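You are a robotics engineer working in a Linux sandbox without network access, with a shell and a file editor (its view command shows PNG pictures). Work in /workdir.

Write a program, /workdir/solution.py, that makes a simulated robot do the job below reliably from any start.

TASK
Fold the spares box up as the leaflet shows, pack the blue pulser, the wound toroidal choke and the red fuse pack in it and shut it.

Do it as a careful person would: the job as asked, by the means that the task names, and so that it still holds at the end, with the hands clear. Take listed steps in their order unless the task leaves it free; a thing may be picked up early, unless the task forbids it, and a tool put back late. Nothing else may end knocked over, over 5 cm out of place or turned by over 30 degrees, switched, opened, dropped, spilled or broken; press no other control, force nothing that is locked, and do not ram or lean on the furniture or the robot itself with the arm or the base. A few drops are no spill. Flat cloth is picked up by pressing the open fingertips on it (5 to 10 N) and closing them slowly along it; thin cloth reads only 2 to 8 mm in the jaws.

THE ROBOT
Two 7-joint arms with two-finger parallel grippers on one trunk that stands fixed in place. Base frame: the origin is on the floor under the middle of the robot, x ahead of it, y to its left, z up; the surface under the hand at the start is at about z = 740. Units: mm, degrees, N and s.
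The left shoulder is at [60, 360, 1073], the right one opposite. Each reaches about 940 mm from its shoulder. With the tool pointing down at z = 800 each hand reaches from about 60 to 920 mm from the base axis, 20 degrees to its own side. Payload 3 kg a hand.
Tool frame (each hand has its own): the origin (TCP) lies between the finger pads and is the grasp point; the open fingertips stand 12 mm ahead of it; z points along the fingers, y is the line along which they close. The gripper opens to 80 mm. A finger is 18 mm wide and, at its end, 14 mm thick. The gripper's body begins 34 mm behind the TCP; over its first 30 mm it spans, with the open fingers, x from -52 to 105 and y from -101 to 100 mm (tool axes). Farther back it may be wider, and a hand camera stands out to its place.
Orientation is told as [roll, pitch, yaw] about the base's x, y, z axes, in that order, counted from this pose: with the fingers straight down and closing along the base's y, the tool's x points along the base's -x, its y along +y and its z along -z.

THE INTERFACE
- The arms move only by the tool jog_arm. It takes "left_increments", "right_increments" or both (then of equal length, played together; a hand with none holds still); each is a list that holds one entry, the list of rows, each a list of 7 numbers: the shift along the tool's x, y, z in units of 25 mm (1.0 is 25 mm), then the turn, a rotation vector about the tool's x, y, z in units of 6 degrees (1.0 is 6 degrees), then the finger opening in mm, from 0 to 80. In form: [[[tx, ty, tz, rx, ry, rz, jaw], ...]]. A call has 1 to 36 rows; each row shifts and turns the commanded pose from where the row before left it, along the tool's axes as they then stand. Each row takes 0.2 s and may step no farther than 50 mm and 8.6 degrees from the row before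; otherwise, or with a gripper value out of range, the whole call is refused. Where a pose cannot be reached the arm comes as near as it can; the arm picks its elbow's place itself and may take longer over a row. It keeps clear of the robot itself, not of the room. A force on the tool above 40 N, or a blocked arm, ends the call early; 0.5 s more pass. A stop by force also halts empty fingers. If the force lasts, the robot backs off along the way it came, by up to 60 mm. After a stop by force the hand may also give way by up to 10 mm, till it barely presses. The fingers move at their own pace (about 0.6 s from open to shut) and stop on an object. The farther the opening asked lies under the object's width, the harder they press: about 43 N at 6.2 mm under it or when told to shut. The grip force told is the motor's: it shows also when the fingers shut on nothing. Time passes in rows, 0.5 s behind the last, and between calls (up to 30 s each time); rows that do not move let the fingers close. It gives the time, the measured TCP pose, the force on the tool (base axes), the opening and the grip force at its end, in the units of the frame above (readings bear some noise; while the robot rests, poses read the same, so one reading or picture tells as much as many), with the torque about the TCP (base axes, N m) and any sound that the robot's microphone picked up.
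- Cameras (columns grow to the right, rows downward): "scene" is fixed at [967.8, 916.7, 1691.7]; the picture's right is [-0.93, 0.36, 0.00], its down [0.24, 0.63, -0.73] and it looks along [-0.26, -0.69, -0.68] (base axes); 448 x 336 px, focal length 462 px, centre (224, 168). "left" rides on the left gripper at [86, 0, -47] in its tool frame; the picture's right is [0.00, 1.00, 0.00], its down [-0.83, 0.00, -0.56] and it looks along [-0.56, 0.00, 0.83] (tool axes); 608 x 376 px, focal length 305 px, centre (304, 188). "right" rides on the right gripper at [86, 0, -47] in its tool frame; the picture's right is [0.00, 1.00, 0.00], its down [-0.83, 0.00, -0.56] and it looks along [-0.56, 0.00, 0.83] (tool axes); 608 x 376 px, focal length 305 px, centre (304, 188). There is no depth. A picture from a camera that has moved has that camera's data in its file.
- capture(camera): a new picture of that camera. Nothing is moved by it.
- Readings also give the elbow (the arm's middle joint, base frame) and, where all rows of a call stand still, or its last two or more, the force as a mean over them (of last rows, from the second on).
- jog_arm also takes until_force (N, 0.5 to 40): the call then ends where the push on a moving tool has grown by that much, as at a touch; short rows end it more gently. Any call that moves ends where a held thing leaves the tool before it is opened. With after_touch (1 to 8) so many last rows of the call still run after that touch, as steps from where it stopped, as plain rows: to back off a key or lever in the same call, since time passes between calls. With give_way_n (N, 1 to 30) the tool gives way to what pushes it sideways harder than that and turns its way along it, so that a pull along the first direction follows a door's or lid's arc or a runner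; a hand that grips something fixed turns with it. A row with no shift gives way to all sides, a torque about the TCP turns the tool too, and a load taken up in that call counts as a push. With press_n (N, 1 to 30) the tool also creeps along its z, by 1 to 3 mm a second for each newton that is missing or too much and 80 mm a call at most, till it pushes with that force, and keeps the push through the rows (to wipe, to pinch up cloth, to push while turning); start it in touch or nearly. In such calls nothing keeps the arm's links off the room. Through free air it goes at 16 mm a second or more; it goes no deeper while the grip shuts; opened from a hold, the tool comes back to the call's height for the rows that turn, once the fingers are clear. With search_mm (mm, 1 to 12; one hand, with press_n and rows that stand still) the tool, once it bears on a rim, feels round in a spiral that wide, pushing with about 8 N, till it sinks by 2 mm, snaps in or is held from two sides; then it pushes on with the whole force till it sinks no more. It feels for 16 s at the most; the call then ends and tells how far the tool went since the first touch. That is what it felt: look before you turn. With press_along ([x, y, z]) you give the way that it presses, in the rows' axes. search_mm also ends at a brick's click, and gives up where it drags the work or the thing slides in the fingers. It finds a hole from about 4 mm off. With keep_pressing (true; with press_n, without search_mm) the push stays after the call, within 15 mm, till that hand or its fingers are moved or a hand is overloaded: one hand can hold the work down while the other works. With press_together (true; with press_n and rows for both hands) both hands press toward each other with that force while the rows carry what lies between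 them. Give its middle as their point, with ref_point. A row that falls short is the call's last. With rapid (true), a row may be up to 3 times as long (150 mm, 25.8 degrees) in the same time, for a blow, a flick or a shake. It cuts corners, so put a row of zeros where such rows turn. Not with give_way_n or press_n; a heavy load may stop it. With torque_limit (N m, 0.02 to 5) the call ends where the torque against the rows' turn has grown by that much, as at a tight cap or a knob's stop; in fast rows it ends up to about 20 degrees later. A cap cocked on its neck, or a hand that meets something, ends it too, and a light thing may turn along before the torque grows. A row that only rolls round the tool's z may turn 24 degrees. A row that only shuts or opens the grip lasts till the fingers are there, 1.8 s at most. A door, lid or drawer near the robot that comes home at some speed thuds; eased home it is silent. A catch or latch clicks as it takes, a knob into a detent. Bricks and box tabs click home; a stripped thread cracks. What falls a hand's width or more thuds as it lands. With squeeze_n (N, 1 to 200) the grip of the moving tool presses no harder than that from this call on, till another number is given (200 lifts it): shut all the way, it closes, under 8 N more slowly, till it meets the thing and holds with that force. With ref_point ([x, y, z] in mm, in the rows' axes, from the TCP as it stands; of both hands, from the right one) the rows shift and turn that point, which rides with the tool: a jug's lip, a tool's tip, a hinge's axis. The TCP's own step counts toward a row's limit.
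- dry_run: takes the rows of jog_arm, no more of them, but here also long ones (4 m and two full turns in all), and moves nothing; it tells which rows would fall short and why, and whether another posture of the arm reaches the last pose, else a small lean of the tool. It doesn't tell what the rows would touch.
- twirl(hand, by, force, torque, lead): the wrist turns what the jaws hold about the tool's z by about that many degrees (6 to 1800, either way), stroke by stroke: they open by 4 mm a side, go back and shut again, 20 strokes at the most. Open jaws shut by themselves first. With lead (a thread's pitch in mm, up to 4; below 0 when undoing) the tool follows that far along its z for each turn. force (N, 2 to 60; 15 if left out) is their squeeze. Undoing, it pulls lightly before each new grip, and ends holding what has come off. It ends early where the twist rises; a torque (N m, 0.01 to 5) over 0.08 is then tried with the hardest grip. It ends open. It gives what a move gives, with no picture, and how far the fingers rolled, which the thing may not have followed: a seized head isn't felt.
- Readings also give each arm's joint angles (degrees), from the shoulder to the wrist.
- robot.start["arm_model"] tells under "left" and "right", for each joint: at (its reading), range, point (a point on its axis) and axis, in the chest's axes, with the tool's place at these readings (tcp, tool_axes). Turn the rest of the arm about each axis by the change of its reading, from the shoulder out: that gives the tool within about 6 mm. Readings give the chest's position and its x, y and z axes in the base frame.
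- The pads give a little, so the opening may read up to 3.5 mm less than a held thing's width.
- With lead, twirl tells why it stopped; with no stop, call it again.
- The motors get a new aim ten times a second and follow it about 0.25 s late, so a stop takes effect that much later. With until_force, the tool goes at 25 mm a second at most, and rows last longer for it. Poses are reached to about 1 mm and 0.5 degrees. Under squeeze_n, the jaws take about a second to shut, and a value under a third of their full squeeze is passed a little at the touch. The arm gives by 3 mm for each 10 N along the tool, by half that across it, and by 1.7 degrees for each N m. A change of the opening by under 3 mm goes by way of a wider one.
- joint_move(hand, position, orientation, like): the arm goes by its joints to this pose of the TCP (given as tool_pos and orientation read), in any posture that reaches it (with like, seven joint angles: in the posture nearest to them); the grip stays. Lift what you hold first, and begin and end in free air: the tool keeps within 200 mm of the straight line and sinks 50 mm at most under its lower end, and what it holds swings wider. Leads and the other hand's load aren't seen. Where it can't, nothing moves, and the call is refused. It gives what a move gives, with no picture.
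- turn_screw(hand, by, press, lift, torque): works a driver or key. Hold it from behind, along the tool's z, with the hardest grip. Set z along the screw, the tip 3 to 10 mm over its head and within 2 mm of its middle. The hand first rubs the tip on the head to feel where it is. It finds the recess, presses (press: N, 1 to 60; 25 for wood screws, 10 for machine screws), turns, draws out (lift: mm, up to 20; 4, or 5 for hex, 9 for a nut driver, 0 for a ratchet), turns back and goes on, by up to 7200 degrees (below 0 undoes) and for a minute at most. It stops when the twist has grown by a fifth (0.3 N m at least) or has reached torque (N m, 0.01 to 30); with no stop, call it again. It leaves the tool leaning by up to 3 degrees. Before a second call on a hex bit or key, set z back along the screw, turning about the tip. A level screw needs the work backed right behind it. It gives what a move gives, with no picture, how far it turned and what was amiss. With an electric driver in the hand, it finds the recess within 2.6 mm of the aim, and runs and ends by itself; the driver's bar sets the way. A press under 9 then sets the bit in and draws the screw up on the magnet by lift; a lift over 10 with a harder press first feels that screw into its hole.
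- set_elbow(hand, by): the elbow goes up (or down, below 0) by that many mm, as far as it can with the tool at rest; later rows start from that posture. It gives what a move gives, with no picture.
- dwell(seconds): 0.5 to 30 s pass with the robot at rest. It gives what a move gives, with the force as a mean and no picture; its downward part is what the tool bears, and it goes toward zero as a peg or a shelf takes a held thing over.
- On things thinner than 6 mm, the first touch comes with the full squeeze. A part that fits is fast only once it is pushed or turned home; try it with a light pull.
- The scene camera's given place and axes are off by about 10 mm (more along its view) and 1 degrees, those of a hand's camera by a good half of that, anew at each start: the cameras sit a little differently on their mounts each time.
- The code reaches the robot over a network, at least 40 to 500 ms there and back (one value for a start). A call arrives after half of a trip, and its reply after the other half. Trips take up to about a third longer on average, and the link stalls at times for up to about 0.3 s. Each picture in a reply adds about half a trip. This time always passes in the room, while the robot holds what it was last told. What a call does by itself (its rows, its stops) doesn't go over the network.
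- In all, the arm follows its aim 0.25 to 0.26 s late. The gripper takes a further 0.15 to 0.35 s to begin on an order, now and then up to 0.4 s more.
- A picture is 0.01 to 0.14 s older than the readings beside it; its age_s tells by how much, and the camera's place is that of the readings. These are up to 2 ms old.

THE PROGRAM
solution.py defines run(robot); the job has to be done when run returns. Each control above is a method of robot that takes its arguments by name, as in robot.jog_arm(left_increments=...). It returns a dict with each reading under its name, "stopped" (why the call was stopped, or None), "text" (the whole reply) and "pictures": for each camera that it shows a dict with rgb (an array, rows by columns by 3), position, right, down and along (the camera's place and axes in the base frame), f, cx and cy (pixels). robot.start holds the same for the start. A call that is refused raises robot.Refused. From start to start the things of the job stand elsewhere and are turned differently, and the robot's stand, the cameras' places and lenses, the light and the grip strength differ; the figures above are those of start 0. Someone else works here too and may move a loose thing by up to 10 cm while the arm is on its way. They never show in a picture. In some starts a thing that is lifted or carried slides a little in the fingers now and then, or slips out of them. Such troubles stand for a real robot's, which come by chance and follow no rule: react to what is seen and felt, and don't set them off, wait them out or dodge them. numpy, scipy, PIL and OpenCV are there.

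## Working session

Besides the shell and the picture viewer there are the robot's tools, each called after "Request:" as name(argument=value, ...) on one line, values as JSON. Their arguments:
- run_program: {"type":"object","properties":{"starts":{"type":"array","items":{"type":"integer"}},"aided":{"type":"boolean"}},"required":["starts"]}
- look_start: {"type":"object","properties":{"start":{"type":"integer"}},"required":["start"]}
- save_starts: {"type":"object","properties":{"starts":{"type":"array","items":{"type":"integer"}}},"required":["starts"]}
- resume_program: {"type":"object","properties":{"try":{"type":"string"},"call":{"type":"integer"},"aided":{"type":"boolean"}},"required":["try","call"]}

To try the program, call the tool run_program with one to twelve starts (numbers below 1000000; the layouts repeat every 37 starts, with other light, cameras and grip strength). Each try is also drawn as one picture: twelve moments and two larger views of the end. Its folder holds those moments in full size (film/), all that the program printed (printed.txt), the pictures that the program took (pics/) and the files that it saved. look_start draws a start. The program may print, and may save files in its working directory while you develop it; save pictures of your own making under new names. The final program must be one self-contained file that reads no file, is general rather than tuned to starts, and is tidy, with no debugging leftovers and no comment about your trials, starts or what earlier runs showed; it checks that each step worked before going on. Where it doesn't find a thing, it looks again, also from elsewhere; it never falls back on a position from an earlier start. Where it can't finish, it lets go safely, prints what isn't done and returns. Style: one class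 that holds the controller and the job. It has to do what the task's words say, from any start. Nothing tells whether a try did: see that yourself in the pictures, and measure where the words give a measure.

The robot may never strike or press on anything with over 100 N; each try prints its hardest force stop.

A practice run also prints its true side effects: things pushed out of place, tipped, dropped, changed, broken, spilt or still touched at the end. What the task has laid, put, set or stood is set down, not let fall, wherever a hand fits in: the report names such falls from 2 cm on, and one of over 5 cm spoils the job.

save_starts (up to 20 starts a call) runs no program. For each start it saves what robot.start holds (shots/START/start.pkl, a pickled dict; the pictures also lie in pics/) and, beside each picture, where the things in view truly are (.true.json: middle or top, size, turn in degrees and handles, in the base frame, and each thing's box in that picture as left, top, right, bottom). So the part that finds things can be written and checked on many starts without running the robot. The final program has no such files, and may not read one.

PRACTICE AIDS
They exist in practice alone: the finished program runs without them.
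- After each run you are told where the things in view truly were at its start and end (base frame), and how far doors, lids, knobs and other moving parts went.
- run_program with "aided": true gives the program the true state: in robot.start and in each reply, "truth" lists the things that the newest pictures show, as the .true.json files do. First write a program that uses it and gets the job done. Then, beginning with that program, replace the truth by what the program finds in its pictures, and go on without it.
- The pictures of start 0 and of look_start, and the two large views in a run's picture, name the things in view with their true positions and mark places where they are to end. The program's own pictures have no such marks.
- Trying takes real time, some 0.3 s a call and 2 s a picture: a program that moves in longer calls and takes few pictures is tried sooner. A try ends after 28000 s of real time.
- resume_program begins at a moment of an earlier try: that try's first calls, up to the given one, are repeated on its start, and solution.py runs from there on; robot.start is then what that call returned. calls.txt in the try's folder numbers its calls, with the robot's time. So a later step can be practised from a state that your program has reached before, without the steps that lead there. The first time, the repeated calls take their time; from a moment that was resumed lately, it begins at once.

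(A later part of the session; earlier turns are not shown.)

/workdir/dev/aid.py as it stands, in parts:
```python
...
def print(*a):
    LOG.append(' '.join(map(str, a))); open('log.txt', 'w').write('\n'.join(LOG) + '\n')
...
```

```bash
cd /workdir; cat src/e_run.py; grep -n "def " src/*.py
```

```text
def run(robot):
    BoxPacker(robot).run()
src/a_head.py:79:def vec(*values):
src/a_head.py:83:def unit(v):
src/a_head.py:87:def cos(degrees):
src/a_head.py:91:def sin(degrees):
src/a_head.py:95:def heading(degrees):
src/a_head.py:99:def azimuth(v):
src/a_head.py:103:def wrap(angle, middle=0.0):
src/a_head.py:107:def ramp(value, nought, one):
src/a_head.py:111:def sample(image, pixels):
src/a_head.py:116:def rotation(rotvec):
src/a_head.py:120:def along_outline(corners, spacing):
src/a_head.py:130:def rectangle(centre, yaw, size, z):
src/a_head.py:135:def whole_blank():
src/a_head.py:146:def edge_samples(outline):
src/a_head.py:159:def lowest(cost, bounds, guess, effort):
src/a_head.py:164:def prepared(camera, picture):
src/a_head.py:182:def coloured_points(part, tilt, eye):
src/a_head.py:195:def to(x=None, y=None, z=None, **more):
src/b_motion.py:2:    def __init__(self, robot):
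src/b_motion.py:17:    def box_axes(self):
src/b_motion.py:21:    def tool_axes(pose):
src/b_motion.py:24:    def other(self, hand):
src/b_motion.py:27:    def measured(self, hand):
src/b_motion.py:36:    def in_box(self, pose):
src/b_motion.py:41:    def in_base(self, hand, pose):
src/b_motion.py:46:    def resolve(self, hand, waypoint, before=None):
src/b_motion.py:51:    def waypoint(self, pose):
src/b_motion.py:54:    def place(self, hand):
src/b_motion.py:57:    def force(self, hand):
src/b_motion.py:60:    def wrist(self, hand, pose):
src/b_motion.py:65:    def stretch(self, hand, pose):
src/b_motion.py:68:    def within_reach(self, hand, waypoint):
src/b_motion.py:78:    def lid_is_far(self):
src/b_motion.py:81:    def share_work(self):
src/b_motion.py:89:    def interpolate(self, hand, waypoints, before=None):
src/b_motion.py:99:    def increments(self, pose, poses):
src/b_motion.py:109:    def jog(self, tracks, **options):
src/b_motion.py:119:    def move(self, paths, resumes=2, **options):
src/b_motion.py:149:    def go(self, hand, *waypoints, **options):
src/b_motion.py:152:    def travel(self, hand, *waypoints):
src/b_motion.py:162:    def raise_elbow(self, hand, least, most):
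src/b_motion.py:168:    def untwist(self, hand):
src/b_motion.py:179:    def upward(self, hand):
src/b_motion.py:182:    def rise(self):
src/b_motion.py:189:    def station(self, places, height=None):
src/b_motion.py:213:    def hold_and_reach(self, worker, start, hold, height=CARD, press=20):
src/b_motion.py:226:    def skim_table(self, hand, dip):
src/b_motion.py:235:    def bear_on(self, hand, waypoint_at, away, depth, push):
src/c_vision.py:4:    def panel_frames(self, angles):
src/c_vision.py:12:    def outlines(self, angles):
src/c_vision.py:15:    def look(self, camera):
src/c_vision.py:18:    def camera(self, view):
src/c_vision.py:23:    def project(self, view, points):
src/c_vision.py:28:    def rays(self, view, pixels):
src/c_vision.py:32:    def cast(self, frames, eye, rays):
src/c_vision.py:45:    def estimate(self):
src/c_vision.py:48:    def assume(self, estimate):
src/c_vision.py:53:    def mismatch(self, views):
src/c_vision.py:59:    def search(self, views, shift, turn, panels, effort):
src/c_vision.py:65:        def cost(values):
src/c_vision.py:73:    def edge_points(self):
src/c_vision.py:76:    def edge_offsets(self, view, points, blur):
src/c_vision.py:90:    def in_sight(self, view, points, margin=3):
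src/c_vision.py:95:    def refine(self, views, spread, blurs):
src/c_vision.py:103:            def across(trial):
src/c_vision.py:119:    def find_blank(self, views):
src/c_vision.py:127:    def calibrate(self, views):
src/c_vision.py:131:    def fit_box(self, views, expected, reaches):
src/c_vision.py:150:    def look_from(self, height, lid_place, tray_place):
src/c_vision.py:155:    def look_along(self):
src/c_vision.py:159:    def look_over(self):
src/c_vision.py:161:        def way_in(x, y, z):
src/c_vision.py:169:    def find_leaflet(self, views):
src/c_vision.py:175:        def best_place(yaw, places, gap):
src/c_vision.py:190:    def blobs(self, view, part, tilt):
src/c_vision.py:205:    def fit_part(self, view, part, tilt, spot, hull):
src/c_vision.py:213:        def mapped(sight):
src/c_vision.py:217:        def model(values):
src/c_vision.py:221:        def cost(values):
src/c_vision.py:226:        def around(guess, reach):
src/c_vision.py:237:    def base_yaw(self, view, centre):
src/c_vision.py:239:        def contrast(yaw):
src/c_vision.py:246:    def find_part(self, part, views, least):
src/c_vision.py:248:        def fits(tilts, share):
src/c_vision.py:259:    def seek(self, part):
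src/c_vision.py:261:        def draw_back():
src/c_vision.py:266:        def over_box():
src/c_vision.py:275:    def locate(self, part, hand):
src/c_vision.py:279:    def find_all(self):
src/c_vision.py:298:    def survey(self, expected):
src/d_job.py:4:    def step(self, what, done, action, expected=None, tries=3):
src/d_job.py:19:    def crowding(self, axis):
src/d_job.py:25:    def stagger(self):
src/d_job.py:28:    def crease(self, panel):
src/d_job.py:39:        def room(y):
src/d_job.py:45:    def lift_edge(self, hand, across, outward, width, angle, crush=0):
src/d_job.py:62:    def fold_panel(self, panel, bend_to, lean, hold_at, hold_lean):
src/d_job.py:67:        def across(distance, z, tilt=0, **more):
src/d_job.py:71:        def under_edge(angle):
src/d_job.py:75:        def on_face(angle, **more):
src/d_job.py:96:    def fold_sides(self):
src/d_job.py:105:    def fold_ear(self, ear, side, end):
src/d_job.py:109:        def at(angle, z):
src/d_job.py:122:    def fold_ears(self):
src/d_job.py:127:    def back_hold(self):
src/d_job.py:130:    def curl_front(self):
src/d_job.py:134:        def across(distance, z, **more):
src/d_job.py:137:        def on_edge(angle):
src/d_job.py:141:        def on_face(angle):
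src/d_job.py:153:    def front_slope(self):
src/d_job.py:156:    def raise_front(self):
src/d_job.py:159:        def at(angle):
src/d_job.py:166:    def roll_front(self):
src/d_job.py:170:        def pad(y, z, jaw=60, n=2):
src/d_job.py:194:    def fold_front(self):
src/d_job.py:195:        def edge_height():
src/d_job.py:202:    def slide_needed(self, lid_places, tray_places, most, height):
src/d_job.py:209:        def drawbacks(slide):
src/d_job.py:220:    def slide_blank(self, distance):
src/d_job.py:230:    def slide_tray(self, distance):
src/d_job.py:237:    def bring_in_reach(self, slide, *needs):
src/d_job.py:240:    def raise_lid(self):
src/d_job.py:250:        def at(angle, lean, **more):
src/d_job.py:266:    def fold_flap(self):
src/d_job.py:270:    def fold_lid(self):
src/d_job.py:281:    def fold_tray(self):
src/d_job.py:290:    def obstacles(self, part=None, back_wall=None):
src/d_job.py:299:    def clearance(self, hand, pose, points):
src/d_job.py:312:    def cheapest(self, options, points, room):
src/d_job.py:324:    def plan_grasp(self, part, back_wall):
src/d_job.py:343:    def plan_carry(self, part, back_wall, hand, grasp, x, y, az):
src/d_job.py:360:    def park(self, hand):
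src/d_job.py:367:    def backed(self, pose, rise):
src/d_job.py:372:    def hover(self, hand, pose):
src/d_job.py:380:    def pick(self, part):
src/d_job.py:400:    def transfer(self, part, x, y, az, floor):
src/d_job.py:413:    def let_go(self):
src/d_job.py:423:    def barred_by_lid(self, part):
src/d_job.py:424:        def cost(back_wall):
src/d_job.py:430:    def fetch(self, part):
src/d_job.py:435:        def room(y):
src/d_job.py:441:    def packed(self, part):
src/d_job.py:448:    def pack(self):
src/d_job.py:459:    def shut_lid(self):
src/d_job.py:465:        def on_lid(slope, **more):
src/d_job.py:473:        def tuck(y, z, n=3):
src/d_job.py:498:    def lid_slope(self):
src/d_job.py:501:    def is_shut(self):
src/d_job.py:504:    def run(self):
src/e_run.py:3:def run(robot):
```

```bash
cd /workdir; sed -n 1,27p src/d_job.py; sed -n 278,530p src/d_job.py
```

```text
    # ------------------------------------------------------------------ folding

    def step(self, what, done, action, expected=None, tries=3):
        """Repeats an action until the pictures show that it has worked. It should leave panels at the expected angles."""
        for _ in range(tries):
            if done():
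                return
            try:
                action()
            except InterruptedError as trouble:
                print(f'{what}: {trouble}')
                self.let_go()
            self.rise()
            self.survey(expected or {})
        if not done():
            raise RuntimeError(what)

    def crowding(self, axis):
        """From 0 to 1, how much room to the side the far arm needs when the hands work along the box's x or y."""
        in_line = self.box_axes[:2, axis] @ unit(self.origin[:2]) * (-1, 1)[axis]
        far_hand = self.lid_hand if in_line > 0 else self.tray_hand
        return np.interp(abs(in_line), {'left': (.85, 1), 'right': (.55, .92)}[far_hand], (0, 1))

    def stagger(self):
        return 15 + 30 * self.crowding(1)

        self.fold_flap()
        self.bring_in_reach(self.slide_tray, [(-35, 283, 180, 0, 0), (-25, 290, 90, 0, 12)], [(25, -120, -90, 0, -18)], 15, 30)

    def fold_tray(self):
        self.bring_in_reach(self.slide_blank, [(-145, 0, 180, 0, 0), (90, 107, 90, 0, 12), (-90, 107, 90, 0, 12)],
                            [(145, 0, 0, 0, 0), (-90, -107, -90, 0, -12), (90, -107, -90, 0, -12), (0, -165, 0, 0, -15)], 40, HIGH_Z)
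        self.fold_sides()
        self.fold_ears()
        self.fold_front()

    # ------------------------------------------------------------------ packing

    def obstacles(self, part=None, back_wall=None):
        """Points on the other parts, on the leaflet and, with its back wall at that angle, on the box."""
        outlines = [rectangle(centre, yaw, size, TABLE + size[2])
                    for name, (centre, yaw, size) in self.parts.items() if name != part]
        if back_wall is not None:
            outlines += self.outlines(dict(self.angle, **{'back wall': back_wall})).values()
        outlines += list(np.linspace(self.leaflet[:2], self.leaflet[:1:-1], 12))
        return np.concatenate([along_outline(outline, 15)[0] for outline in outlines])

    def clearance(self, hand, pose, points):
        """The least gap between these points and the hand or forearm. Shut jaws are taken to hold a part."""
        axes, span = self.tool_axes(pose), pose[6] / 2 + FINGER_END
        fingers = ((-FINGER, FINGER), (-span, span), (4, 46)) if pose[6] else ((-32, 32), (-42, 42), (-4, 46))
        boxes = np.array(HAND_BOXES + [fingers])
        outside = abs(((points - pose[:3]) @ axes * (1, 1, -1))[:, None] - boxes.mean(2)) - np.ptp(boxes, axis=2) / 2
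        gap = (np.linalg.norm(np.maximum(outside, 0), axis=2) + np.minimum(outside.max(2), 0)).min()
        wrist = self.wrist(hand, pose)
        forearm = unit(SHOULDER[hand] - wrist)
        nearest = wrist + np.outer(np.clip((points - wrist) @ forearm, -50, 400), forearm)
        to_own_shoulder = (np.linalg.norm((vec(wrist, pose[:3]) - SHOULDER[hand])[:, :2], axis=1) - (0, 70)).min()
        return min(gap, np.linalg.norm(points - nearest, axis=1).min() - 70, (to_own_shoulder - 250) / 3)

    def cheapest(self, options, points, room):
        """Of options (cost, hand, poses), the best once a lack of room around the poses is added to the cost."""
        best = np.inf, None, None
        for cost, hand, poses in sorted(options, key=lambda option: option[0]):
            total = cost
            for pose in poses:
                if total < best[0]:
                    total = max(total, cost + 3 * (room - self.clearance(hand, pose, points)))
            if total < best[0]:
                best = total, hand, poses
        return best

    def plan_grasp(self, part, back_wall):
        """The least awkward grasp as (cost, hand, pose). A far part is taken with the wrist leaning back."""
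        centre, yaw, size = self.parts[part]
        options = []
        for hand, turn in itertools.product(HANDS, range(0, 360, 15)):
            skew, az = abs(wrap(4 * turn)) / 4, wrap(yaw + turn, MID_AZIMUTH[hand])
            jaw, twist = min(80, size[0] * abs(sin(turn)) + size[1] * abs(cos(turn)) + 20), abs(az - MID_AZIMUTH[hand])
            for lean, short in ((0, 0), (-10, 0), (10, 0), (20, 0), (30, 0), (40, 0), (42, 10), (45, 21)):
                tip = centre + vec(*-short * heading(az), max(4, 2 + FINGER * abs(sin(lean)), size[2] - 30))
                pose = vec(*tip, az, *-lean * heading(az), jaw)
                if self.stretch(hand, pose) < ARM_SPAN + 5 and twist < 150:
                    cost = .6 * abs(lean) + .7 * skew + short + twist / 40
                    cost += (hand == 'left') * (8 + max(0, -centre[1]) / 5)
                    options.append((cost, hand, [pose + vec(0, 0, up, 0, 0, 0, 0) for up in (0, 50, 100)] + [self.backed(pose, 76)]))
        if not options:
            raise RuntimeError(f'reaching the {part}')
        cost, hand, poses = self.cheapest(options, self.obstacles(part, back_wall), 10)
        return cost, hand, poses[0]

    def plan_carry(self, part, back_wall, hand, grasp, x, y, az):
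        """A low way from a grasp to over a place, as (cost, poses). The hand comes upright on the way."""
        start, options = self.in_box(grasp), []
        low = 84 + np.hypot(*start[4:6]) / 2
        if abs(self.resolve(hand, to(az=az))[3] - MID_AZIMUTH[hand]) > 150:
            az += 180
        for z, turn, (share_x, share_y), out in itertools.product(
                (low, 130, 200), (0, -40, 40, -80, 80), ((.5, .5), (0, .7), (0, .2), (.7, 0)), (0, -30, 30, 70)):
            via = start[:2] + (vec(x, y) - start[:2]) * (share_x, share_y) + (out * np.sign(start[0]), 0)
            pose, poses = vec(*grasp[:2], TABLE + z, *grasp[3:6], 0), []
            for waypoint in (to(*via, az=start[3] + turn, lx=start[4] / 2, ly=start[5] / 2), to(x, y, lx=0, ly=0), to(az=az)):
                poses += self.interpolate(hand, [waypoint], pose)
                pose = poses[-1]
            strain = max(0, *(self.stretch(hand, pose) - ARM_SPAN - 5 for pose in poses))
            options.append(((z - low) / 4 + len(poses) / 8 + abs(out) / 30 + 20 * strain, hand, poses))
        return self.cheapest(options, self.obstacles(part, back_wall), 12)[::2]

    def park(self, hand):
        """Takes a hand away from the other one, then up and out to its own side."""
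        back, out = (PARKING[hand] - self.origin) @ self.box_axes
        if np.linalg.norm(self.in_box(self.aim[hand])[:3] - out) > 30:
            aside = to(y=min(0, self.place(hand)[1])) if hand == self.tray_hand else to()
            self.travel(hand, self.upward(hand), aside, to(*back[:2], lx=0, ly=0), to(*back), to(*out))

    def backed(self, pose, rise):
        """The pose drawn back along the tool until it is that much higher."""
        axis = self.tool_axes(pose)[:, 2]
        return pose + vec(*axis * rise / axis[2], 0, 0, 0, 0)

    def hover(self, hand, pose):
        """Takes one hand to a pose by a high way, with the other out of its way."""
        way = []
        self.park(self.other(hand))
        if np.linalg.norm((pose - self.aim[hand])[[0, 1, 3]]) > 25:
            way = [self.within_reach(hand, dict(self.waypoint(end), z=HIGH_Z)) for end in (self.aim[hand], pose)]
        self.travel(hand, *way, dict(self.waypoint(pose), n=3))

    def pick(self, part):
        """Grips a part, after a look from close by. Returns the hand and its pose."""
        _, hand, grasp = self.plan_grasp(part, self.angle['back wall'])
        for _ in range(4):
            self.hover(hand, self.backed(grasp, 76))
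            self.locate(part, hand)
            _, hand, grasp = self.plan_grasp(part, self.angle['back wall'])
            if np.linalg.norm((self.backed(grasp, 76) - self.aim[hand])[[0, 1, 3]]) < 20:
                break
        self.hover(hand, self.backed(grasp, 76))
        self.go(hand, dict(self.waypoint(self.backed(grasp, 32)), n=2), resumes=0)
        self.jog({hand: self.interpolate(hand, [dict(self.waypoint(grasp), n=4)])}, until_force=5)
        if self.aim[hand][2] > grasp[2] + 1:
            raise InterruptedError('the fingers came down on something')
        self.go(hand, to(jaw=0, n=4), resumes=0)
        if not min(self.parts[part][2][:2]) - 7 < self.reading[hand + '_width'] < grasp[6] - 5:
            raise InterruptedError('the grasp missed')
        self.carrier = hand
        return hand, grasp

    def transfer(self, part, x, y, az, floor):
        """Carries a part to a place and sets it down with a light grip, in which it can settle flat."""
        hand, grasp = self.pick(part)
        width = self.reading[hand + '_width']
        _, poses = self.plan_carry(part, self.angle['back wall'], hand, grasp, x, y, az)
        way = [self.waypoint(pose) for pose in poses]
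        self.travel(hand, to(z=way[0]['z'], n=3), *way, to(z=floor + 12 + np.hypot(*grasp[4:6]) / 2, n=3))
        self.parts[part] = self.origin + self.box_axes @ (x, y, floor), *self.parts[part][1:]
        self.go(hand, to(n=2), to(z=floor + 3.5, n=5), squeeze_n=8, resumes=0)
        self.carrier = None
        self.go(hand, to(jaw=min(80, width + 10), n=4), to(z=75, n=4), squeeze_n=200)
        self.locate(part, hand)

    def let_go(self):
        """Opens the hands, after lowering a part that is held until it touches down."""
        for hand in HANDS:
            jaw = max(70, self.aim[hand][6])
            if hand == self.carrier and self.reading[hand + '_width'] > 15:
                self.jog({hand: self.interpolate(hand, [to(z=5, n=12)])}, until_force=3)
                jaw = min(80, self.reading[hand + '_width'] + 16)
            self.jog({hand: self.interpolate(hand, [to(jaw=jaw, n=4)])}, squeeze_n=200)
        self.carrier = None

    def barred_by_lid(self, part):
        def cost(back_wall):
            grasp_cost, hand, grasp = self.plan_grasp(part, back_wall)
            return grasp_cost + self.plan_carry(part, back_wall, hand, grasp, *PLACES[part])[0]

        return cost(42) > cost(self.angle['back wall']) + 18

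    def fetch(self, part):
        """Brings a part beside the box; toward the leaflet, since the table may end on the other side."""
        side = np.sign(self.box_axes[:, 0] @ (self.leaflet.mean(0) - self.origin))
        others = [centre for name, (centre, _, _) in self.parts.items() if name != part]

        def room(y):
            spot = self.origin + self.box_axes @ (side * 124, y, 0)
            return min([np.linalg.norm(spot - other) for other in others] + [90]) - abs(y - 30) / 10

        self.transfer(part, side * 124, max(range(-40, 71, 10), key=room), 90 + 90 * side, 0)

    def packed(self, part):
        """Whether a part lies about in its place, out of the way of the lid, its flap and its wings."""
        centre, yaw, size = self.parts[part]
        corners = ((rectangle(centre, yaw, size, TABLE) - self.origin) @ self.box_axes)[:, :2]
        clear = size[2] < 48 and abs(corners[:, 0]).max() < 72 and corners[:, 1].min() > -65
        return clear and np.linalg.norm(corners.mean(0) - PLACES[part][:2]) < 20

    def pack(self):
        for part in PARTS.keys() - self.parts.keys():
            self.seek(part)
        for part in PARTS:
            self.step(f'fetching the {part}', lambda: not self.barred_by_lid(part), lambda: self.fetch(part))
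        self.step('folding the back wall', lambda: self.lid_slope() > 14, self.raise_lid, dict(zip(BACK, (24, 0, 66))))
        for part in PARTS:
            self.step(f'packing the {part}', lambda: self.packed(part), lambda: self.transfer(part, *PLACES[part], CARD))

    # ------------------------------------------------------------------ shutting

    def shut_lid(self):
        """One hand swings the lid over; the other keeps the box from sliding and then tucks the flap in."""
        pusher, tucker, x = self.lid_hand, self.tray_hand, 26
        rest = min(self.lid_slope(), 35)
        wall_rises = (rest, 98) if self.angle['lid'] < 18 else (70, 155)  # a creased lid draws the wall up later

        def on_lid(slope, **more):
            wall = np.interp(slope, wall_rises, (rest, 90))
            lean = np.interp(slope, (28, 55, 130, 158, 170, 178), (12, 22, 22, 31, 31, 22))
            along, overlap = max(slope, 90 - lean), np.interp(slope, (55, 90), (20, 42))
            corner = vec(WALL_Y, CARD / 2) + (TOP_Y - WALL_Y) * heading(wall) + (FLAP_Y - TOP_Y) * heading(slope)
            off = CARD / 2 + FINGER * abs(sin(along + lean))
            return to(-x, *corner - overlap * heading(along) + off * heading(along - 90), ly=lean, **more)

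        def tuck(y, z, n=3):
            return to(x, y - FINGER * cos(18), z - FINGER * sin(18), n=n)

        start, to_shoulder = on_lid(rest - 3), unit(((SHOULDER[tucker] - self.origin) @ self.box_axes)[:2] - (x, -100))
        sway = 22 * to_shoulder[0] * max(0, -to_shoulder[1])  # leaning straight toward the shoulder keeps the elbow in
        start['y'] += 12 + FLAP_WIDTH * cos(rest + 50)
        self.station({pusher: dict(start, az=90, lx=0, jaw=40), tucker: dict(tuck(-100, 30), az=-90, lx=0, ly=0, jaw=0)})
        self.move({pusher: [dict(start, n=6)], tucker: [tuck(-100, 110), dict(tuck(-100, 75), lx=sway, ly=-18)]})
        self.untwist(tucker)
        self.go(tucker, tuck(-100, 30), tuck(-82, 30))
        self.go(pusher, *(on_lid(a) for a in np.linspace(rest - 3, 130, 21)))
        self.go(tucker, tuck(-118, 30), tuck(-118, 70))
        self.go(pusher, *(on_lid(a) for a in np.linspace(135, 158, 6)))
        for reach in (-62, -55, -49):
            self.go(tucker, tuck(reach, 69, 8))
            self.move({pusher: [on_lid(166, n=5), to(n=2)], tucker: [tuck(reach, 66, 5)]})
            if self.force(pusher)[2] < 10:
                break
            self.go(pusher, on_lid(158, n=2))
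        self.move({pusher: [on_lid(170, n=4)], tucker: [tuck(-69, 65, 4)]})
        self.go(tucker, tuck(-100, 66))
        self.go(pusher, on_lid(176, n=3), on_lid(181, n=4), to(n=10))
        self.move({pusher: [to(z=75, n=3), to(y=130, z=150, ly=8, n=5)], tucker: [to(n=5), to(y=-85, z=130, n=3)]})
        self.travel(tucker, to(y=-70, lx=0, ly=0, n=9))

    def lid_slope(self):
        return self.angle['back wall'] + self.angle['lid']

    def is_shut(self):
        return self.lid_slope() > 173 and self.angle['back wall'] > 78

    def run(self):
        try:
            self.find_all()
            self.fold_tray()
            self.fold_lid()
            self.pack()
            self.step('shutting the lid', self.is_shut, self.shut_lid, dict(zip(BACK, (89, 92, 87))))
        except (RuntimeError, InterruptedError, self.robot.Refused) as trouble:
            print(f'Not done: {trouble}, and all that follows it.')
            with contextlib.suppress(InterruptedError, self.robot.Refused):
                self.let_go()
                self.rise()
```

```bash
cd /workdir; cat src/b_motion.py; sed -n 1,78p src/a_head.py
```

```text
class BoxPacker:
    def __init__(self, robot):
        self.robot = robot
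        self.reading = robot.start
        self.aim = {hand: self.measured(hand) for hand in HANDS}
        self.origin, self.yaw, self.mirror = vec(0, 0, TABLE), 0.0, 1
        self.lid_hand, self.tray_hand = HANDS
        self.first_origin = self.origin
        self.angle = dict.fromkeys(PANELS, 0.0)
        self.free_z = HIGH_Z
        self.parts, self.leaflet, self.carrier = {}, None, None
        self.camera_fix = {camera: np.zeros(7) for camera in CAMERAS}  # shift, turn, per cent of focal length

    # ------------------------------------------------------------------ frames

    @property
    def box_axes(self):
        return rotation((0, 0, self.yaw)) * (self.mirror, 1, 1)

    @staticmethod
    def tool_axes(pose):
        return rotation((-pose[5], pose[4], 0)) @ rotation((0, 0, pose[3])) * (1, -1, -1)

    def other(self, hand):
        return HANDS[1 - HANDS.index(hand)]

    def measured(self, hand):
        axes = Rotation.from_euler('xyz', self.reading[hand + '_orientation'], degrees=True).as_matrix()
        axes = axes * (-1, 1, -1)
        up = -axes[:, 2]
        lean = heading(azimuth(up)) * np.degrees(np.arctan2(np.hypot(*up[:2]), up[2]))
        camera = azimuth(rotation((lean[1], -lean[0], 0)) @ axes[:, 0])
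        return vec(*(self.reading[hand + '_tool_pos'] - 12 * up), wrap(camera, MID_AZIMUTH[hand]), *lean,
                   np.clip(self.reading[hand + '_width'], 0, 80))

    def in_box(self, pose):
        axes = self.box_axes.T
        return vec(*axes @ (pose[:3] - self.origin), azimuth(axes[:2, :2] @ heading(pose[3])),
                   *axes[:2, :2] @ pose[4:6], pose[6])

    def in_base(self, hand, pose):
        axes = self.box_axes
        camera = wrap(azimuth(axes[:2, :2] @ heading(pose[3])), MID_AZIMUTH[hand])
        return vec(*(axes @ pose[:3] + self.origin), camera, *axes[:2, :2] @ pose[4:6], pose[6])

    def resolve(self, hand, waypoint, before=None):
        """The pose in the base frame that a waypoint stands for."""
        local = self.in_box(self.aim[hand] if before is None else before)
        return self.in_base(hand, vec(*(waypoint.get(key, value) for key, value in zip(POSE, local))))

    def waypoint(self, pose):
        return dict(zip(POSE, self.in_box(pose)))

    def place(self, hand):
        return self.in_box(self.measured(hand))

    def force(self, hand):
        return self.box_axes.T @ self.reading[hand + '_force']

    def wrist(self, hand, pose):
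        axes = self.tool_axes(pose)
        top = pose[:3] - 222 * axes[:, 2]
        return top + 88 * unit(axes[:, :2] @ axes[:, :2].T @ (SHOULDER[hand] - top))

    def stretch(self, hand, pose):
        return np.linalg.norm(self.wrist(hand, pose) - SHOULDER[hand])

    def within_reach(self, hand, waypoint):
        """The waypoint, drawn in if it is far from the shoulder, or lowered if it is so close that the elbow would stick out."""
        pose = self.resolve(hand, waypoint)
        inward = (SHOULDER[hand] - pose[:3])[:2]
        over_leaflet = np.interp(abs(inward[1]), (55, 120), (HIGH_Z, 135))
        pose[2] = min(pose[2], TABLE + max(over_leaflet, np.linalg.norm(inward) - 190))
        while self.stretch(hand, pose) > ARM_SPAN:
            pose[:2] += 4 * unit(inward)
        return dict(waypoint, **to(*self.in_box(pose)[:3]))

    def lid_is_far(self):
        return self.box_axes[:2, 1] @ self.origin[:2] > 0

    def share_work(self):
        """The lid goes to the hand on the side that it points to."""
        leftward = heading(azimuth(self.origin) + 83)
        self.lid_hand, self.tray_hand = HANDS if heading(self.yaw + 90) @ leftward > 0 else HANDS[::-1]
        self.mirror = -1 if (heading(self.yaw) @ leftward > 0) == (self.lid_hand == 'left') else 1

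    # ------------------------------------------------------------------ motion

    def interpolate(self, hand, waypoints, before=None):
        pose, poses = self.aim[hand] if before is None else before, []
        for waypoint in waypoints:
            goal = self.resolve(hand, waypoint, pose)
            step = goal - pose
            rows = np.ceil(max(np.linalg.norm(step[:3]) / 40, np.linalg.norm(step[3:6]) / 7.5, waypoint.get('n', 1)))
            poses += [vec(*(pose + step * i / rows)[:6], goal[6]) for i in range(1, int(rows) + 1)]
            pose = goal
        return poses

    def increments(self, pose, poses):
        rows = []
        for goal in poses:
            old, new = self.tool_axes(pose), self.tool_axes(goal)
            shift = goal[:3] - pose[:3] - 12 * (new[:, 2] - old[:, 2])
            turn = Rotation.from_matrix(old.T @ new).as_rotvec(degrees=True)
            rows.append(vec(*old.T @ shift / 25, *turn / 6, goal[6]).tolist())
            pose = goal
        return [rows]

    def jog(self, tracks, **options):
        rows = {hand + '_increments': self.increments(self.aim[hand], poses) for hand, poses in tracks.items()}
        self.reading = self.robot.jog_arm(**rows, **options)
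        self.aim.update({hand: poses[-1].copy() for hand, poses in tracks.items()})
        text = self.reading['text']
        if self.reading['stopped'] or 'out of reach' in text:
            for hand in HANDS:
                self.aim[hand][:6] = self.measured(hand)[:6]
        return text

    def move(self, paths, resumes=2, **options):
        """Leads the hands through their waypoints together, going on after a passing jolt. Returns what was told."""
        tracks = {hand: self.interpolate(hand, waypoints) for hand, waypoints in paths.items()}
        told = ''
        while any(tracks.values()):
            rows = max(map(len, tracks.values()))
            tracks = {hand: poses + poses[-1:] * (rows - len(poses)) for hand, poses in tracks.items()}
            before = {hand: self.aim[hand].copy() for hand in HANDS}
            text = self.jog({hand: poses[:36] for hand, poses in tracks.items()}, **options)
            told += text
            stop = self.reading['stopped'] or ''
            short = [hand for hand, poses in tracks.items() if np.linalg.norm((poses[:36][-1] - self.aim[hand])[:3]) > 6]
            if not stop and not short:
                tracks = {hand: poses[36:] for hand, poses in tracks.items()}
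                continue
            if resumes and re.search('the other arm|arm on something outside', text):
                for hand in HANDS:
                    self.raise_elbow(hand, -30, 400 if 'the other arm' in text else 40)
            elif resumes and not stop and re.search('joint [13] at its end', text):
                self.reading = self.robot.set_elbow(hand=short[0], by=-50)
            elif not resumes or not stop or 'blocked' in stop:
                raise InterruptedError('a hand was stopped' if stop else 'a hand could not reach its place')
            resumes, options = resumes - 1, {}
            row = re.search(r'row (\d+)', stop or text)
            done = max(0, (int(row.group(1)) if row else min(rows, 36)) - 2)
            for hand in HANDS:
                rest = ([before[hand]] + tracks[hand])[done:] if hand in tracks else [before[hand]]
                tracks[hand] = [self.aim[hand] + (rest[0] - self.aim[hand]) * i / 4 for i in (1, 2, 3)] + rest
        return told

    def go(self, hand, *waypoints, **options):
        return self.move({hand: waypoints}, **options)

    def travel(self, hand, *waypoints):
        """Moves a hand through free air. Near the shoulder the elbow swings out, so it is put back every few rows."""
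        poses = self.interpolate(hand, waypoints)
        while poses:
            rows = 3 if min(self.stretch(hand, pose) for pose in poses[:12]) < 480 else 12
            self.go(hand, *map(self.waypoint, poses[:rows]), resumes=0)
            poses = poses[rows:]
            if self.aim[hand][2] > TABLE + 125:
                self.untwist(hand)

    def raise_elbow(self, hand, least, most):
        """Raises an elbow that has swung outward by less or more than that."""
        outward = unit(np.cross((0, 0, SHOULDER[hand][1]), self.wrist(hand, self.aim[hand]) - SHOULDER[hand]))
        if not least < (self.reading[hand + '_elbow'] - SHOULDER[hand]) @ outward < most:
            self.reading = self.robot.set_elbow(hand=hand, by=100)

    def untwist(self, hand):
        """Turns back an arm that has rolled about itself, since its elbow would swing wide or a joint come to its end."""
        swing, lift, upper_roll, bend, fore_roll, tilt, _ = self.reading[hand + '_joint angles']
        if abs(upper_roll) > 25 or abs(fore_roll) > 35:
            sense, az = -np.sign(SHOULDER[hand][1]), azimuth(self.wrist(hand, self.aim[hand]) - SHOULDER[hand])
            like = vec(sense * az, lift * cos(swing - sense * az), 0, max(45, bend), 0, tilt * cos(fore_roll),
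                       sense * (az + 180 - self.aim[hand][3]))
            with contextlib.suppress(self.robot.Refused):
                self.reading = self.robot.joint_move(hand=hand, position=self.reading[hand + '_tool_pos'],
                                                     orientation=self.reading[hand + '_orientation'], like=like.tolist())

    def upward(self, hand):
        return to(z=max(self.within_reach(hand, to(z=self.free_z))['z'], self.aim[hand][2] - TABLE), n=3)

    def rise(self):
        try:
            self.move({hand: [self.upward(hand)] for hand in HANDS})
        except InterruptedError:
            back = {hand: self.aim[hand] + vec(*25 * unit(SHOULDER[hand] - self.aim[hand][:3]), 0, 0, 0, 0) for hand in HANDS}
            self.move({hand: [to(*self.in_box(back[hand])[:3], n=3), self.upward(hand)] for hand in HANDS})

    def station(self, places, height=None):
        """Brings both hands above new places. Where one has to turn, they first make room for each other."""
        for hand in HANDS:
            self.untwist(hand)
        places = {hand: self.within_reach(hand, dict(place, z=height or self.free_z)) for hand, place in places.items()}
        goals = {hand: self.resolve(hand, places[hand]) for hand in HANDS}
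        paths = {hand: [self.upward(hand)] for hand in HANDS}
        steps = [goals[hand] - self.aim[hand] for hand in HANDS]
        if any(abs(step[3]) > 20 or step[2] < -50 for step in steps):
            rows = int(max(max(abs(step[3]) / 7, np.linalg.norm(step[:3]) / 35) for step in steps)) + 1
            for poses, n in ((self.aim, 4), (goals, rows)):
                local = {hand: self.in_box(poses[hand]) for hand in HANDS}
                apart = unit(vec(-1, 1))
                lack = max(0, 250 - (local[self.lid_hand] - local[self.tray_hand])[:2] @ apart)
                for hand, share in ((self.lid_hand, .5), (self.tray_hand, -.5)):
                    x, y = local[hand][:2] + apart * lack * share
                    via = to(x, y, max(self.free_z, places[hand]['z'], self.upward(hand)['z']), az=local[hand][3], lx=0, ly=0, n=n)
                    paths[hand].append(self.within_reach(hand, via))
        self.move({hand: paths[hand] + [dict(places[hand], n=4)] for hand in HANDS})
        for hand in HANDS:
            self.untwist(hand)
            self.aim[hand][:6] += .4 * (self.measured(hand) - self.aim[hand])[:6]
        return places

    def hold_and_reach(self, worker, start, hold, height=CARD, press=20):
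        """The worker goes down to its start while the other hand pins the card to the table."""
        holder = self.other(worker)
        self.station({worker: start, holder: hold})
        self.move({worker: [dict(start, z=70)], holder: [dict(hold, z=70)]})
        for hand in HANDS:
            self.untwist(hand)
        touch = height + FINGER * sin(np.hypot(hold['lx'], hold['ly']))
        self.move({worker: [dict(start, z=start['z'] + 9, n=2), to(z=start['z'] + 3, n=3), to(z=start['z'], n=4)],
                   holder: [dict(hold, z=touch + 8, n=2), to(z=touch + 1, n=3), to(z=touch - press / 2.3, n=4)]})
        if self.force(holder)[2] < .8 * press:
            self.bear_on(holder, lambda depth: to(z=touch - depth), vec(0, 0, 1), press / 2.3 + 2.5, press - 1)

    def skim_table(self, hand, dip):
        """Brings the fingertips' lowest corner, dip under their middle, to just above the table top."""
        for _ in range(4):
            z = self.place(hand)[2] - dip
            if z < 1.4 and self.force(hand)[2] < 3:
                return
            self.aim[hand][2] += z - SKIM if z >= 1.4 else -.7
            self.go(hand, to(z=SKIM + dip, n=max(1, int(z * 1.5))))

    def bear_on(self, hand, waypoint_at, away, depth, push):
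        """Pushes deeper until the card pushes back along `away`; returns the depth that it took."""
        lack = 0
        for _ in range(3):
            depth += min(2.5, lack / 1.5)
            self.go(hand, dict(waypoint_at(depth), n=4), to(n=2), resumes=4)
            lack = push - self.force(hand) @ away
            if lack < 2.5:
                break
        return depth
"""Folds the spares box up, packs the three parts into it and shuts it.

The job is planned in the box frame: its origin lies on the table under the middle of the box's
floor, y points to the lid and z up. The "lid hand" works from the +y and -x sides and the "tray
hand" from the -y and +x sides; x is mirrored where that keeps the arms from crossing.

A hand's pose is [x, y, z, az, lx, ly, jaw]: the point between the fingertips, the azimuth of its
camera, the lean of its wrist toward x and y, and the opening. Units are mm, degrees and N.
"""
import contextlib
import itertools
import re

import cv2
import numpy as np
from scipy.optimize import differential_evolution
from scipy.spatial.transform import Rotation

HANDS = ('left', 'right')
CAMERAS = (*HANDS, 'scene')
BACKDROP, INNER_FACE, OUTER_FACE = range(3)
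FINGER_ROW = 284  # the fingers fill a hand's picture from here down
GOOD_FIT, POOR_FIT = .66, .55  # shares of the box's edges that the pictures bear out
CAMERA_SPREAD = (5, 5, 5, .7, .7, .7, 2.5)
POSE = ('x', 'y', 'z', 'az', 'lx', 'ly', 'jaw')
TABLE = 740.0
SHOULDER = {'left': np.array([60., 360, 1073]), 'right': np.array([60., -360, 1073])}
MID_AZIMUTH = {'left': 97., 'right': 263.}  # the middle of each wrist's range
ARM_CRAMPED, ARM_SPAN = 275.0, 708.0  # from shoulder to wrist, nearly folded and nearly stretched
HIGH_Z = 260.0  # fingertips at this height keep the gripper above the leaflet
PARKING = {'left': ((430, 340, 1040), (440, 430, 1040)), 'right': ((470, -170, 1030), (530, -260, 1250))}
FINGER = 9.0  # half a finger's width
FINGER_END = 14.0  # a fingertip's thickness
SKIM = 0.9  # height at which a fingertip meets the edge of flat card

# The blank's creases, and the widths of the panels beyond them.
SIDE_X, SIDE_WIDTH = 81.5, 48.3
WING_X, WING_WIDTH = 77.0, 39.5
FLAP_Y, FLAP_WIDTH = 275.2, 39.8
EAR_Y, WALL_Y, TOP_Y, INNER_Y = 75.7, 79.1, 127.2, 133.8
CARD = 3.0

# Each panel's parent, outward azimuth and outline from its crease on. Only the half at +x is given.
HALF_BLANK = {
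    'floor': (None, 90, [(SIDE_X, -WALL_Y), (SIDE_X, WALL_Y)]),
    'front wall': ('floor', -90, [(83, -WALL_Y), (83, -TOP_Y)]),
    'wall top': ('front wall', -90, [(78.5, -TOP_Y), (78.5, -INNER_Y)]),
    'inner wall': ('wall top', -90, [(78.5, -INNER_Y), (75.5, -180)]),
    'back wall': ('floor', 90, [(SIDE_X, WALL_Y), (SIDE_X, TOP_Y)]),
    'lid': ('back wall', 90, [(WING_X, TOP_Y), (WING_X, FLAP_Y)]),
    'flap': ('lid', 90, [(72, FLAP_Y), (61, 315)]),
    '{} side': ('floor', 0, [(SIDE_X, -EAR_Y), (129.8, -EAR_Y), (129.8, EAR_Y), (SIDE_X, EAR_Y)]),
    '{} front ear': ('{} side', -90, [(84.7, -EAR_Y), (84.7, -135), (118, -135), (127.8, -116), (127.8, -EAR_Y)]),
    '{} back ear': ('{} side', 90, [(84.7, EAR_Y), (84.7, 131), (118, 131), (127.8, 112), (127.8, EAR_Y)]),
    '{} wing': ('lid', 0, [(WING_X, 132), (92, 137), (105, 152), (116.5, 174), (116.5, 254), (WING_X, 270)]),
}

FRONT, BACK = ('front wall', 'wall top', 'inner wall'), ('back wall', 'lid', 'flap')

# The angles at which a panel may come to rest.
RANGES = {'floor': (0, 0), 'side': (0, 115), 'front ear': (-45, 115), 'back ear': (-45, 115),
          'front wall': (0, 93), 'wall top': (0, 95), 'inner wall': (0, 125),
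          'back wall': (0, 92), 'lid': (-5, 120), 'wing': (0, 125), 'flap': (0, 110)}

# Size of each part, and its place in the box with the camera's azimuth there.
PULSER, CHOKE, FUSES = 'blue pulser', 'wound toroidal choke', 'red fuse pack'
PARTS = {PULSER: (46, 55, 21), CHOKE: (42, 42, 20), FUSES: (52, 30, 20)}
PLACES = {PULSER: (20, -25, -90), CHOKE: (26, 41, -90), FUSES: (-39, 12, 180)}
FLAT = (0, 0, 0)
TIPPED = {part: [(104, 0, 0), (-104, 0, 0), (180, 0, 0)] if part == CHOKE else [(90, 0, 0), (0, 90, 0)] for part in PARTS}

# The leaflet's printed face, from the middle of its foot; it leans back toward +y.
LEAFLET = np.array([(-210, 0, 0), (210, 0, 0), (210, 134, 265), (-210, 134, 265)], float)

# The gripper's body, its camera and the wrist: spans in the tool's x and y and in height over the fingertips.
HAND_BOXES = [((-27, 27), (-100, 100), (46, 115)), ((-52, 105), (-25, 25), (52, 100)), ((-52, 52), (-52, 52), (115, 280))]
```

View /workdir/runs/113_start231/film.png

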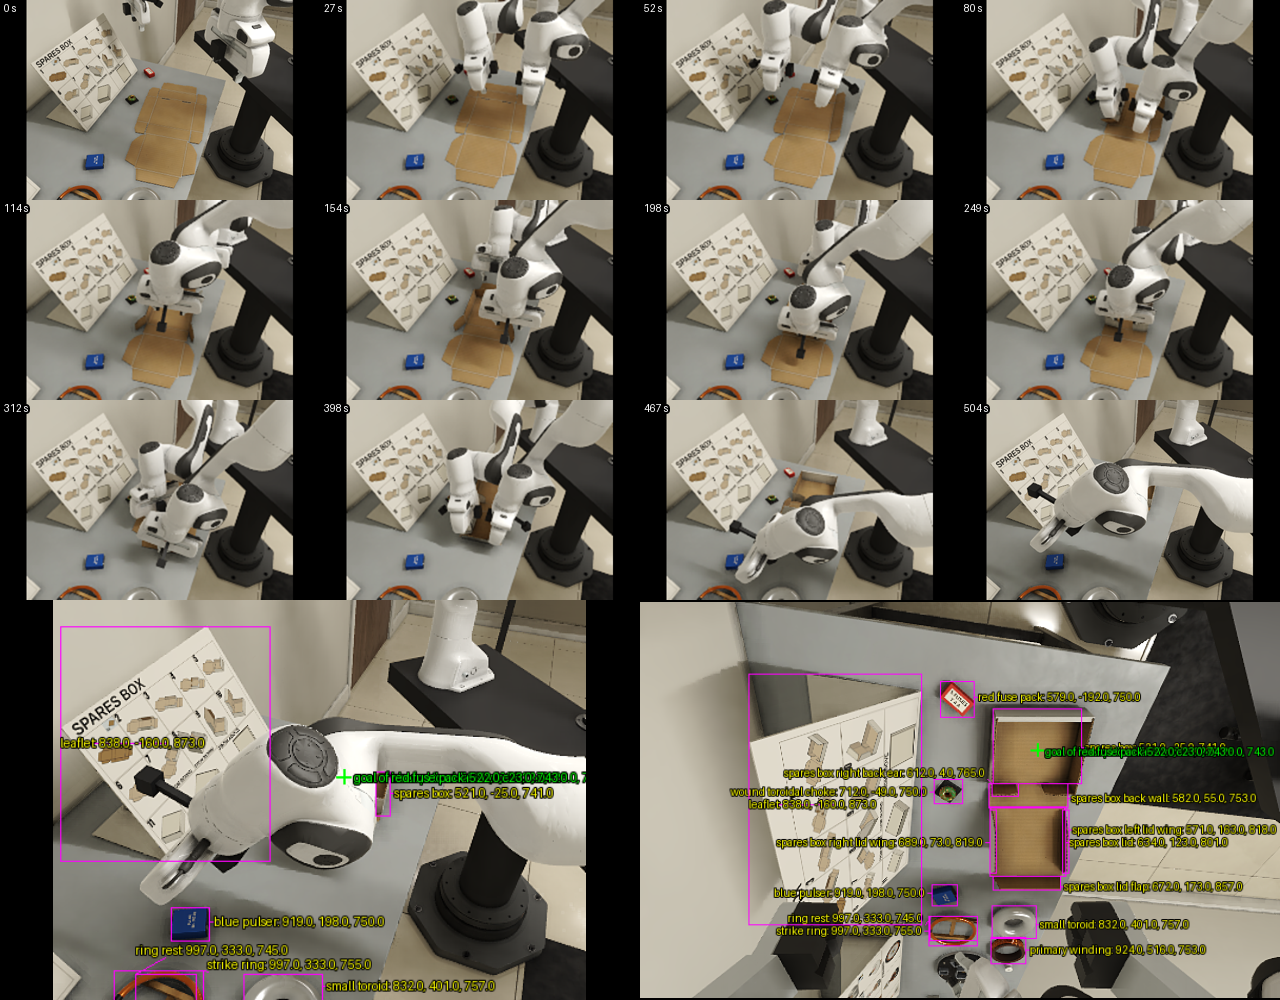

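```bash
cd /workdir; cat dev/mk; cat dev/X; cat dev/final; ls dev; cat dev/S
```

```text
#!/bin/bash
# mk 'python statements' [class] [run call]
cd /workdir; cat src/[a-d]_*.py dev/aid.py > solution.py
python3 - "$@" >> solution.py <<'P'
import sys,glob,pickle
a=sys.argv[1:]; cls=a[1] if len(a)>1 else 'Aided'
print(f"def run(robot):\n    s = {cls}(robot)")
if len(a)>2:
    f=sorted(glob.glob(f'/workdir/runs/{a[2]}*/records.pkl'),key=len)[0]
    R=[pickle.loads(r) for r in pickle.load(open(f,'rb'))]; r=[r for r in R if r['n']<=int(a[3])][-1]
    print(f"    r = pickle.loads({pickle.dumps(r)!r}); s.__dict__.update(r['state']); s.robot.T = {{**r['T'], **s.robot.T}}; s.robot.n = {a[3]}; s.angle.setdefault('floor', 0.)")
print("    try:\n        "+a[0]+"\n    except Exception: print(traceback.format_exc()[-600:])")
P
#!/bin/bash
# X file class run call
cd /workdir; f=$1; shift; dev/mk "exec($(python3 -c "print(repr(open('$f').read()))"), dict(globals(), s=s))" "$@"
#!/bin/bash
cd /workdir; cat src/[a-e]_*.py > solution.py; python3 -m py_compile solution.py && cp solution.py /tmp/final_$(date +%H%M).py
ALL
E
F
G
L
P
PB
PP
Q
S
T
X
aid.py
clr.py
e1.py
e10.py
e11.py
e12.py
e13.py
e14.py
e15.py
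e2.py
e3.py
e4.py
e5.py
e6.py
e7.py
e8.py
e9.py
ed.py
fake.py
final
gap.py
gap2.py
gaps.py
kin.py
lay.py
lay2.py
lib.py
lib2.py
lk.py
mk
need.py
paper.py
pb.py
pbs.py
pp.py
pv.py
scan.py
sheet.py
show.py
sl.py
st.py
sw.py
t1.py
tk.py
tools.py
top.py
v1.py
v2.py
v3.py
vis.py
wall.py
#!/bin/bash
# short log: only troubles and the last state
for d in /workdir/runs/$1*; do echo "== $(basename $d)"; python3 - $d/log.txt <<'P'
import sys,re
st={};n=0
for l in open(sys.argv[1]):
    l=re.sub(' +',' ',l.strip()).replace('[ ','[')
    if l.startswith(('yaw','refused joint_move')) or not l: continue
    if not l.startswith('#'): print('  '+l[:160]); continue
    f=l.split()[1]; st.update({k:v for k,v in re.findall(r' ([A-Z]+)=(-?\d+)',l)})
    if f=='bear_on' and l.endswith((': th',': t')): continue
    if '//' in l and 'click' not in l:
        n+=1
        if n<14: print('  '+re.sub(r' (e[lr]|flip.)=-?\d+|approached as far as the arm can|; the commanded.*','',l)[:210])
print('  end',' '.join(k+v for k,v in st.items()))
P
done
```

```bash
cd /workdir; cp solution.py /tmp/final_113.py; cat > solution.py <<'E'
def run(robot):
    print(robot.start['text'])
    print(robot.start['stopped'])
E
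```

```text
(no output)
```

Request:
resume_program(try="113_start231", call=195)

```text
start 231: the program ran to its end; ended at 470 s after 0 calls; force stops 0; side effects: none; picture: runs/114_start231/film.png
truly, at the start (base frame, mm): spares box middle [583.0, 85.0, 741.0], turned -36.0 degrees; blue pulser middle [919.0, 198.0, 750.0], turned -107.0 degrees; spares box inside top [584.0, 87.0, 743.0], turned -36.0 degrees; wound toroidal choke middle [712.0, -49.0, 750.0], turned -165.0 degrees; red fuse pack middle [579.0, -192.0, 750.0], turned 102.0 degrees; leaflet middle [838.0, -160.0, 873.0], turned -136.0 degrees; spares box right front ear middle [608.0, -62.0, 741.0], turned to -0.0 degrees (shut 90.0, open 0.0); spares box inner wall middle [491.0, -43.0, 741.0], turned to 0.0 degrees (shut 90.0, open 0.0); spares box left back ear middle [557.0, 230.0, 741.0], turned to 0.0 degrees (shut 90.0, open 0.0); spares box wall top middle [507.0, -21.0, 741.0], turned to -0.0 degrees (shut 90.0, open 0.0); spares box front wall middle [523.0, 1.0, 741.0], turned to -0.0 degrees (shut 90.0, open 0.0); spares box left lid wing middle [625.0, 307.0, 741.0], turned to 0.0 degrees (shut 90.0, open 0.0); spares box right side middle [669.0, 24.0, 741.0], turned to 0.0 degrees (shut 90.0, open 0.0); spares box left side middle [497.0, 147.0, 741.0], turned to 0.0 degrees (shut 90.0, open 0.0); spares box back wall middle [643.0, 169.0, 741.0], turned to -0.0 degrees (shut 90.0, open 0.0); spares box lid middle [700.0, 249.0, 741.0], turned to 0.0 degrees (shut 90.0, open 0.0)
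truly, at the end (base frame, mm): spares box middle [521.0, -25.0, 741.0], turned -37.0 degrees; blue pulser middle [919.0, 198.0, 750.0], turned -107.0 degrees; spares box inside top [522.0, -23.0, 743.0], turned -37.0 degrees; wound toroidal choke middle [712.0, -49.0, 750.0], turned -165.0 degrees; red fuse pack middle [579.0, -192.0, 750.0], turned 102.0 degrees; strike ring middle [997.0, 333.0, 755.0], turned -135.0 degrees; ring rest middle [997.0, 333.0, 745.0], turned -135.0 degrees; small toroid middle [832.0, 401.0, 757.0], turned -135.0 degrees; spares box lid flap middle [672.0, 173.0, 857.0], turned to 66.3 degrees (shut 90.0, open 0.0); spares box right lid wing middle [689.0, 73.0, 819.0], turned to 98.0 degrees (shut 90.0, open 0.0); spares box lid middle [634.0, 123.0, 801.0], turned to -0.0 degrees (shut 90.0, open 0.0); primary winding middle [924.0, 516.0, 753.0], turned -135.0 degrees; spares box left lid wing middle [571.0, 163.0, 818.0], turned to 98.6 degrees (shut 90.0, open 0.0); round coil base middle [1096.0, 517.0, 757.0], turned -135.0 degrees; spares box back wall middle [582.0, 55.0, 753.0], turned to 29.2 degrees (shut 90.0, open 0.0); spares box right back ear middle [612.0, 4.0, 765.0], turned to 85.1 degrees (shut 90.0, open 0.0)
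truly, parts that move: spares box right front ear turns from 90 (shut) to 0 (open) degrees: -0 at the start, -61.4 to 90.2 on the way, 89.6 at the end; spares box inner wall turns from 90 (shut) to 0 (open) degrees: 0 at the start, 0 to 133.6 on the way, 95 at the end; spares box left back ear turns from 90 (shut) to 0 (open) degrees: 0 at the start, -45.1 to 94.6 on the way, 85.8 at the end; spares box wall top turns from 90 (shut) to 0 (open) degrees: -0 at the start, -0 to 87.7 on the way, 84.1 at the end; spares box front wall turns from 90 (shut) to 0 (open) degrees: -0 at the start, -0.1 to 90.6 on the way, 89.4 at the end; spares box left lid wing turns from 90 (shut) to 0 (open) degrees: 0 at the start, 0 to 172 on the way, 98.6 at the end; spares box right side turns from 90 (shut) to 0 (open) degrees: 0 at the start, 0 to 155.8 on the way, 90.2 at the end; spares box left side turns from 90 (shut) to 0 (open) degrees: 0 at the start, 0 to 151.2 on the way, 89 at the end
time_s: 470.3
left_tool_pos: [893.0, 225.3, 790.2]
left_orientation: [0.0, 40.0, 133.1]
left_force: [0.5, 0.0, 0.1]
left_torque: [-0.03, 0.0, 0.0]
left_width: 80.1
left_finger_force: 0.1
left_joint angles: [-29.7, 98.6, 76.4, 57.8, -71.2, 36.8, -209.2]
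left_elbow: [367.3, 446.0, 1003.4]
left hand out of reach, approached as far as the arm can: row 1 (row 1: joint 2, 7 at its end (1 is at the shoulder); short by 11.0 mm and 0.0 degrees)
right_tool_pos: [527.2, -260.5, 1260.7]
right_orientation: [0.1, -0.2, 52.5]
right_force: [0.0, -1.2, -0.5]
right_torque: [0.01, -0.02, 0.0]
right_width: 39.5
right_finger_force: 0.0
right_joint angles: [11.5, -14.2, 0.4, 106.4, 0.3, 87.7, -40.7]
right_elbow: [63.3, -359.9, 1398.6]
left joints allow a turn about the tool's z of: [0.0, -360.0]
chest position: [-0.0, 0.2, 1073.0]
chest axes: [[1.0, 0.0, 0.0], [0.0, 1.0, 0.0], [0.0, 0.0, 1.0]]
None
```

```bash
cd /workdir; cp /tmp/final_113.py solution.py
```

```text
(no output)
```

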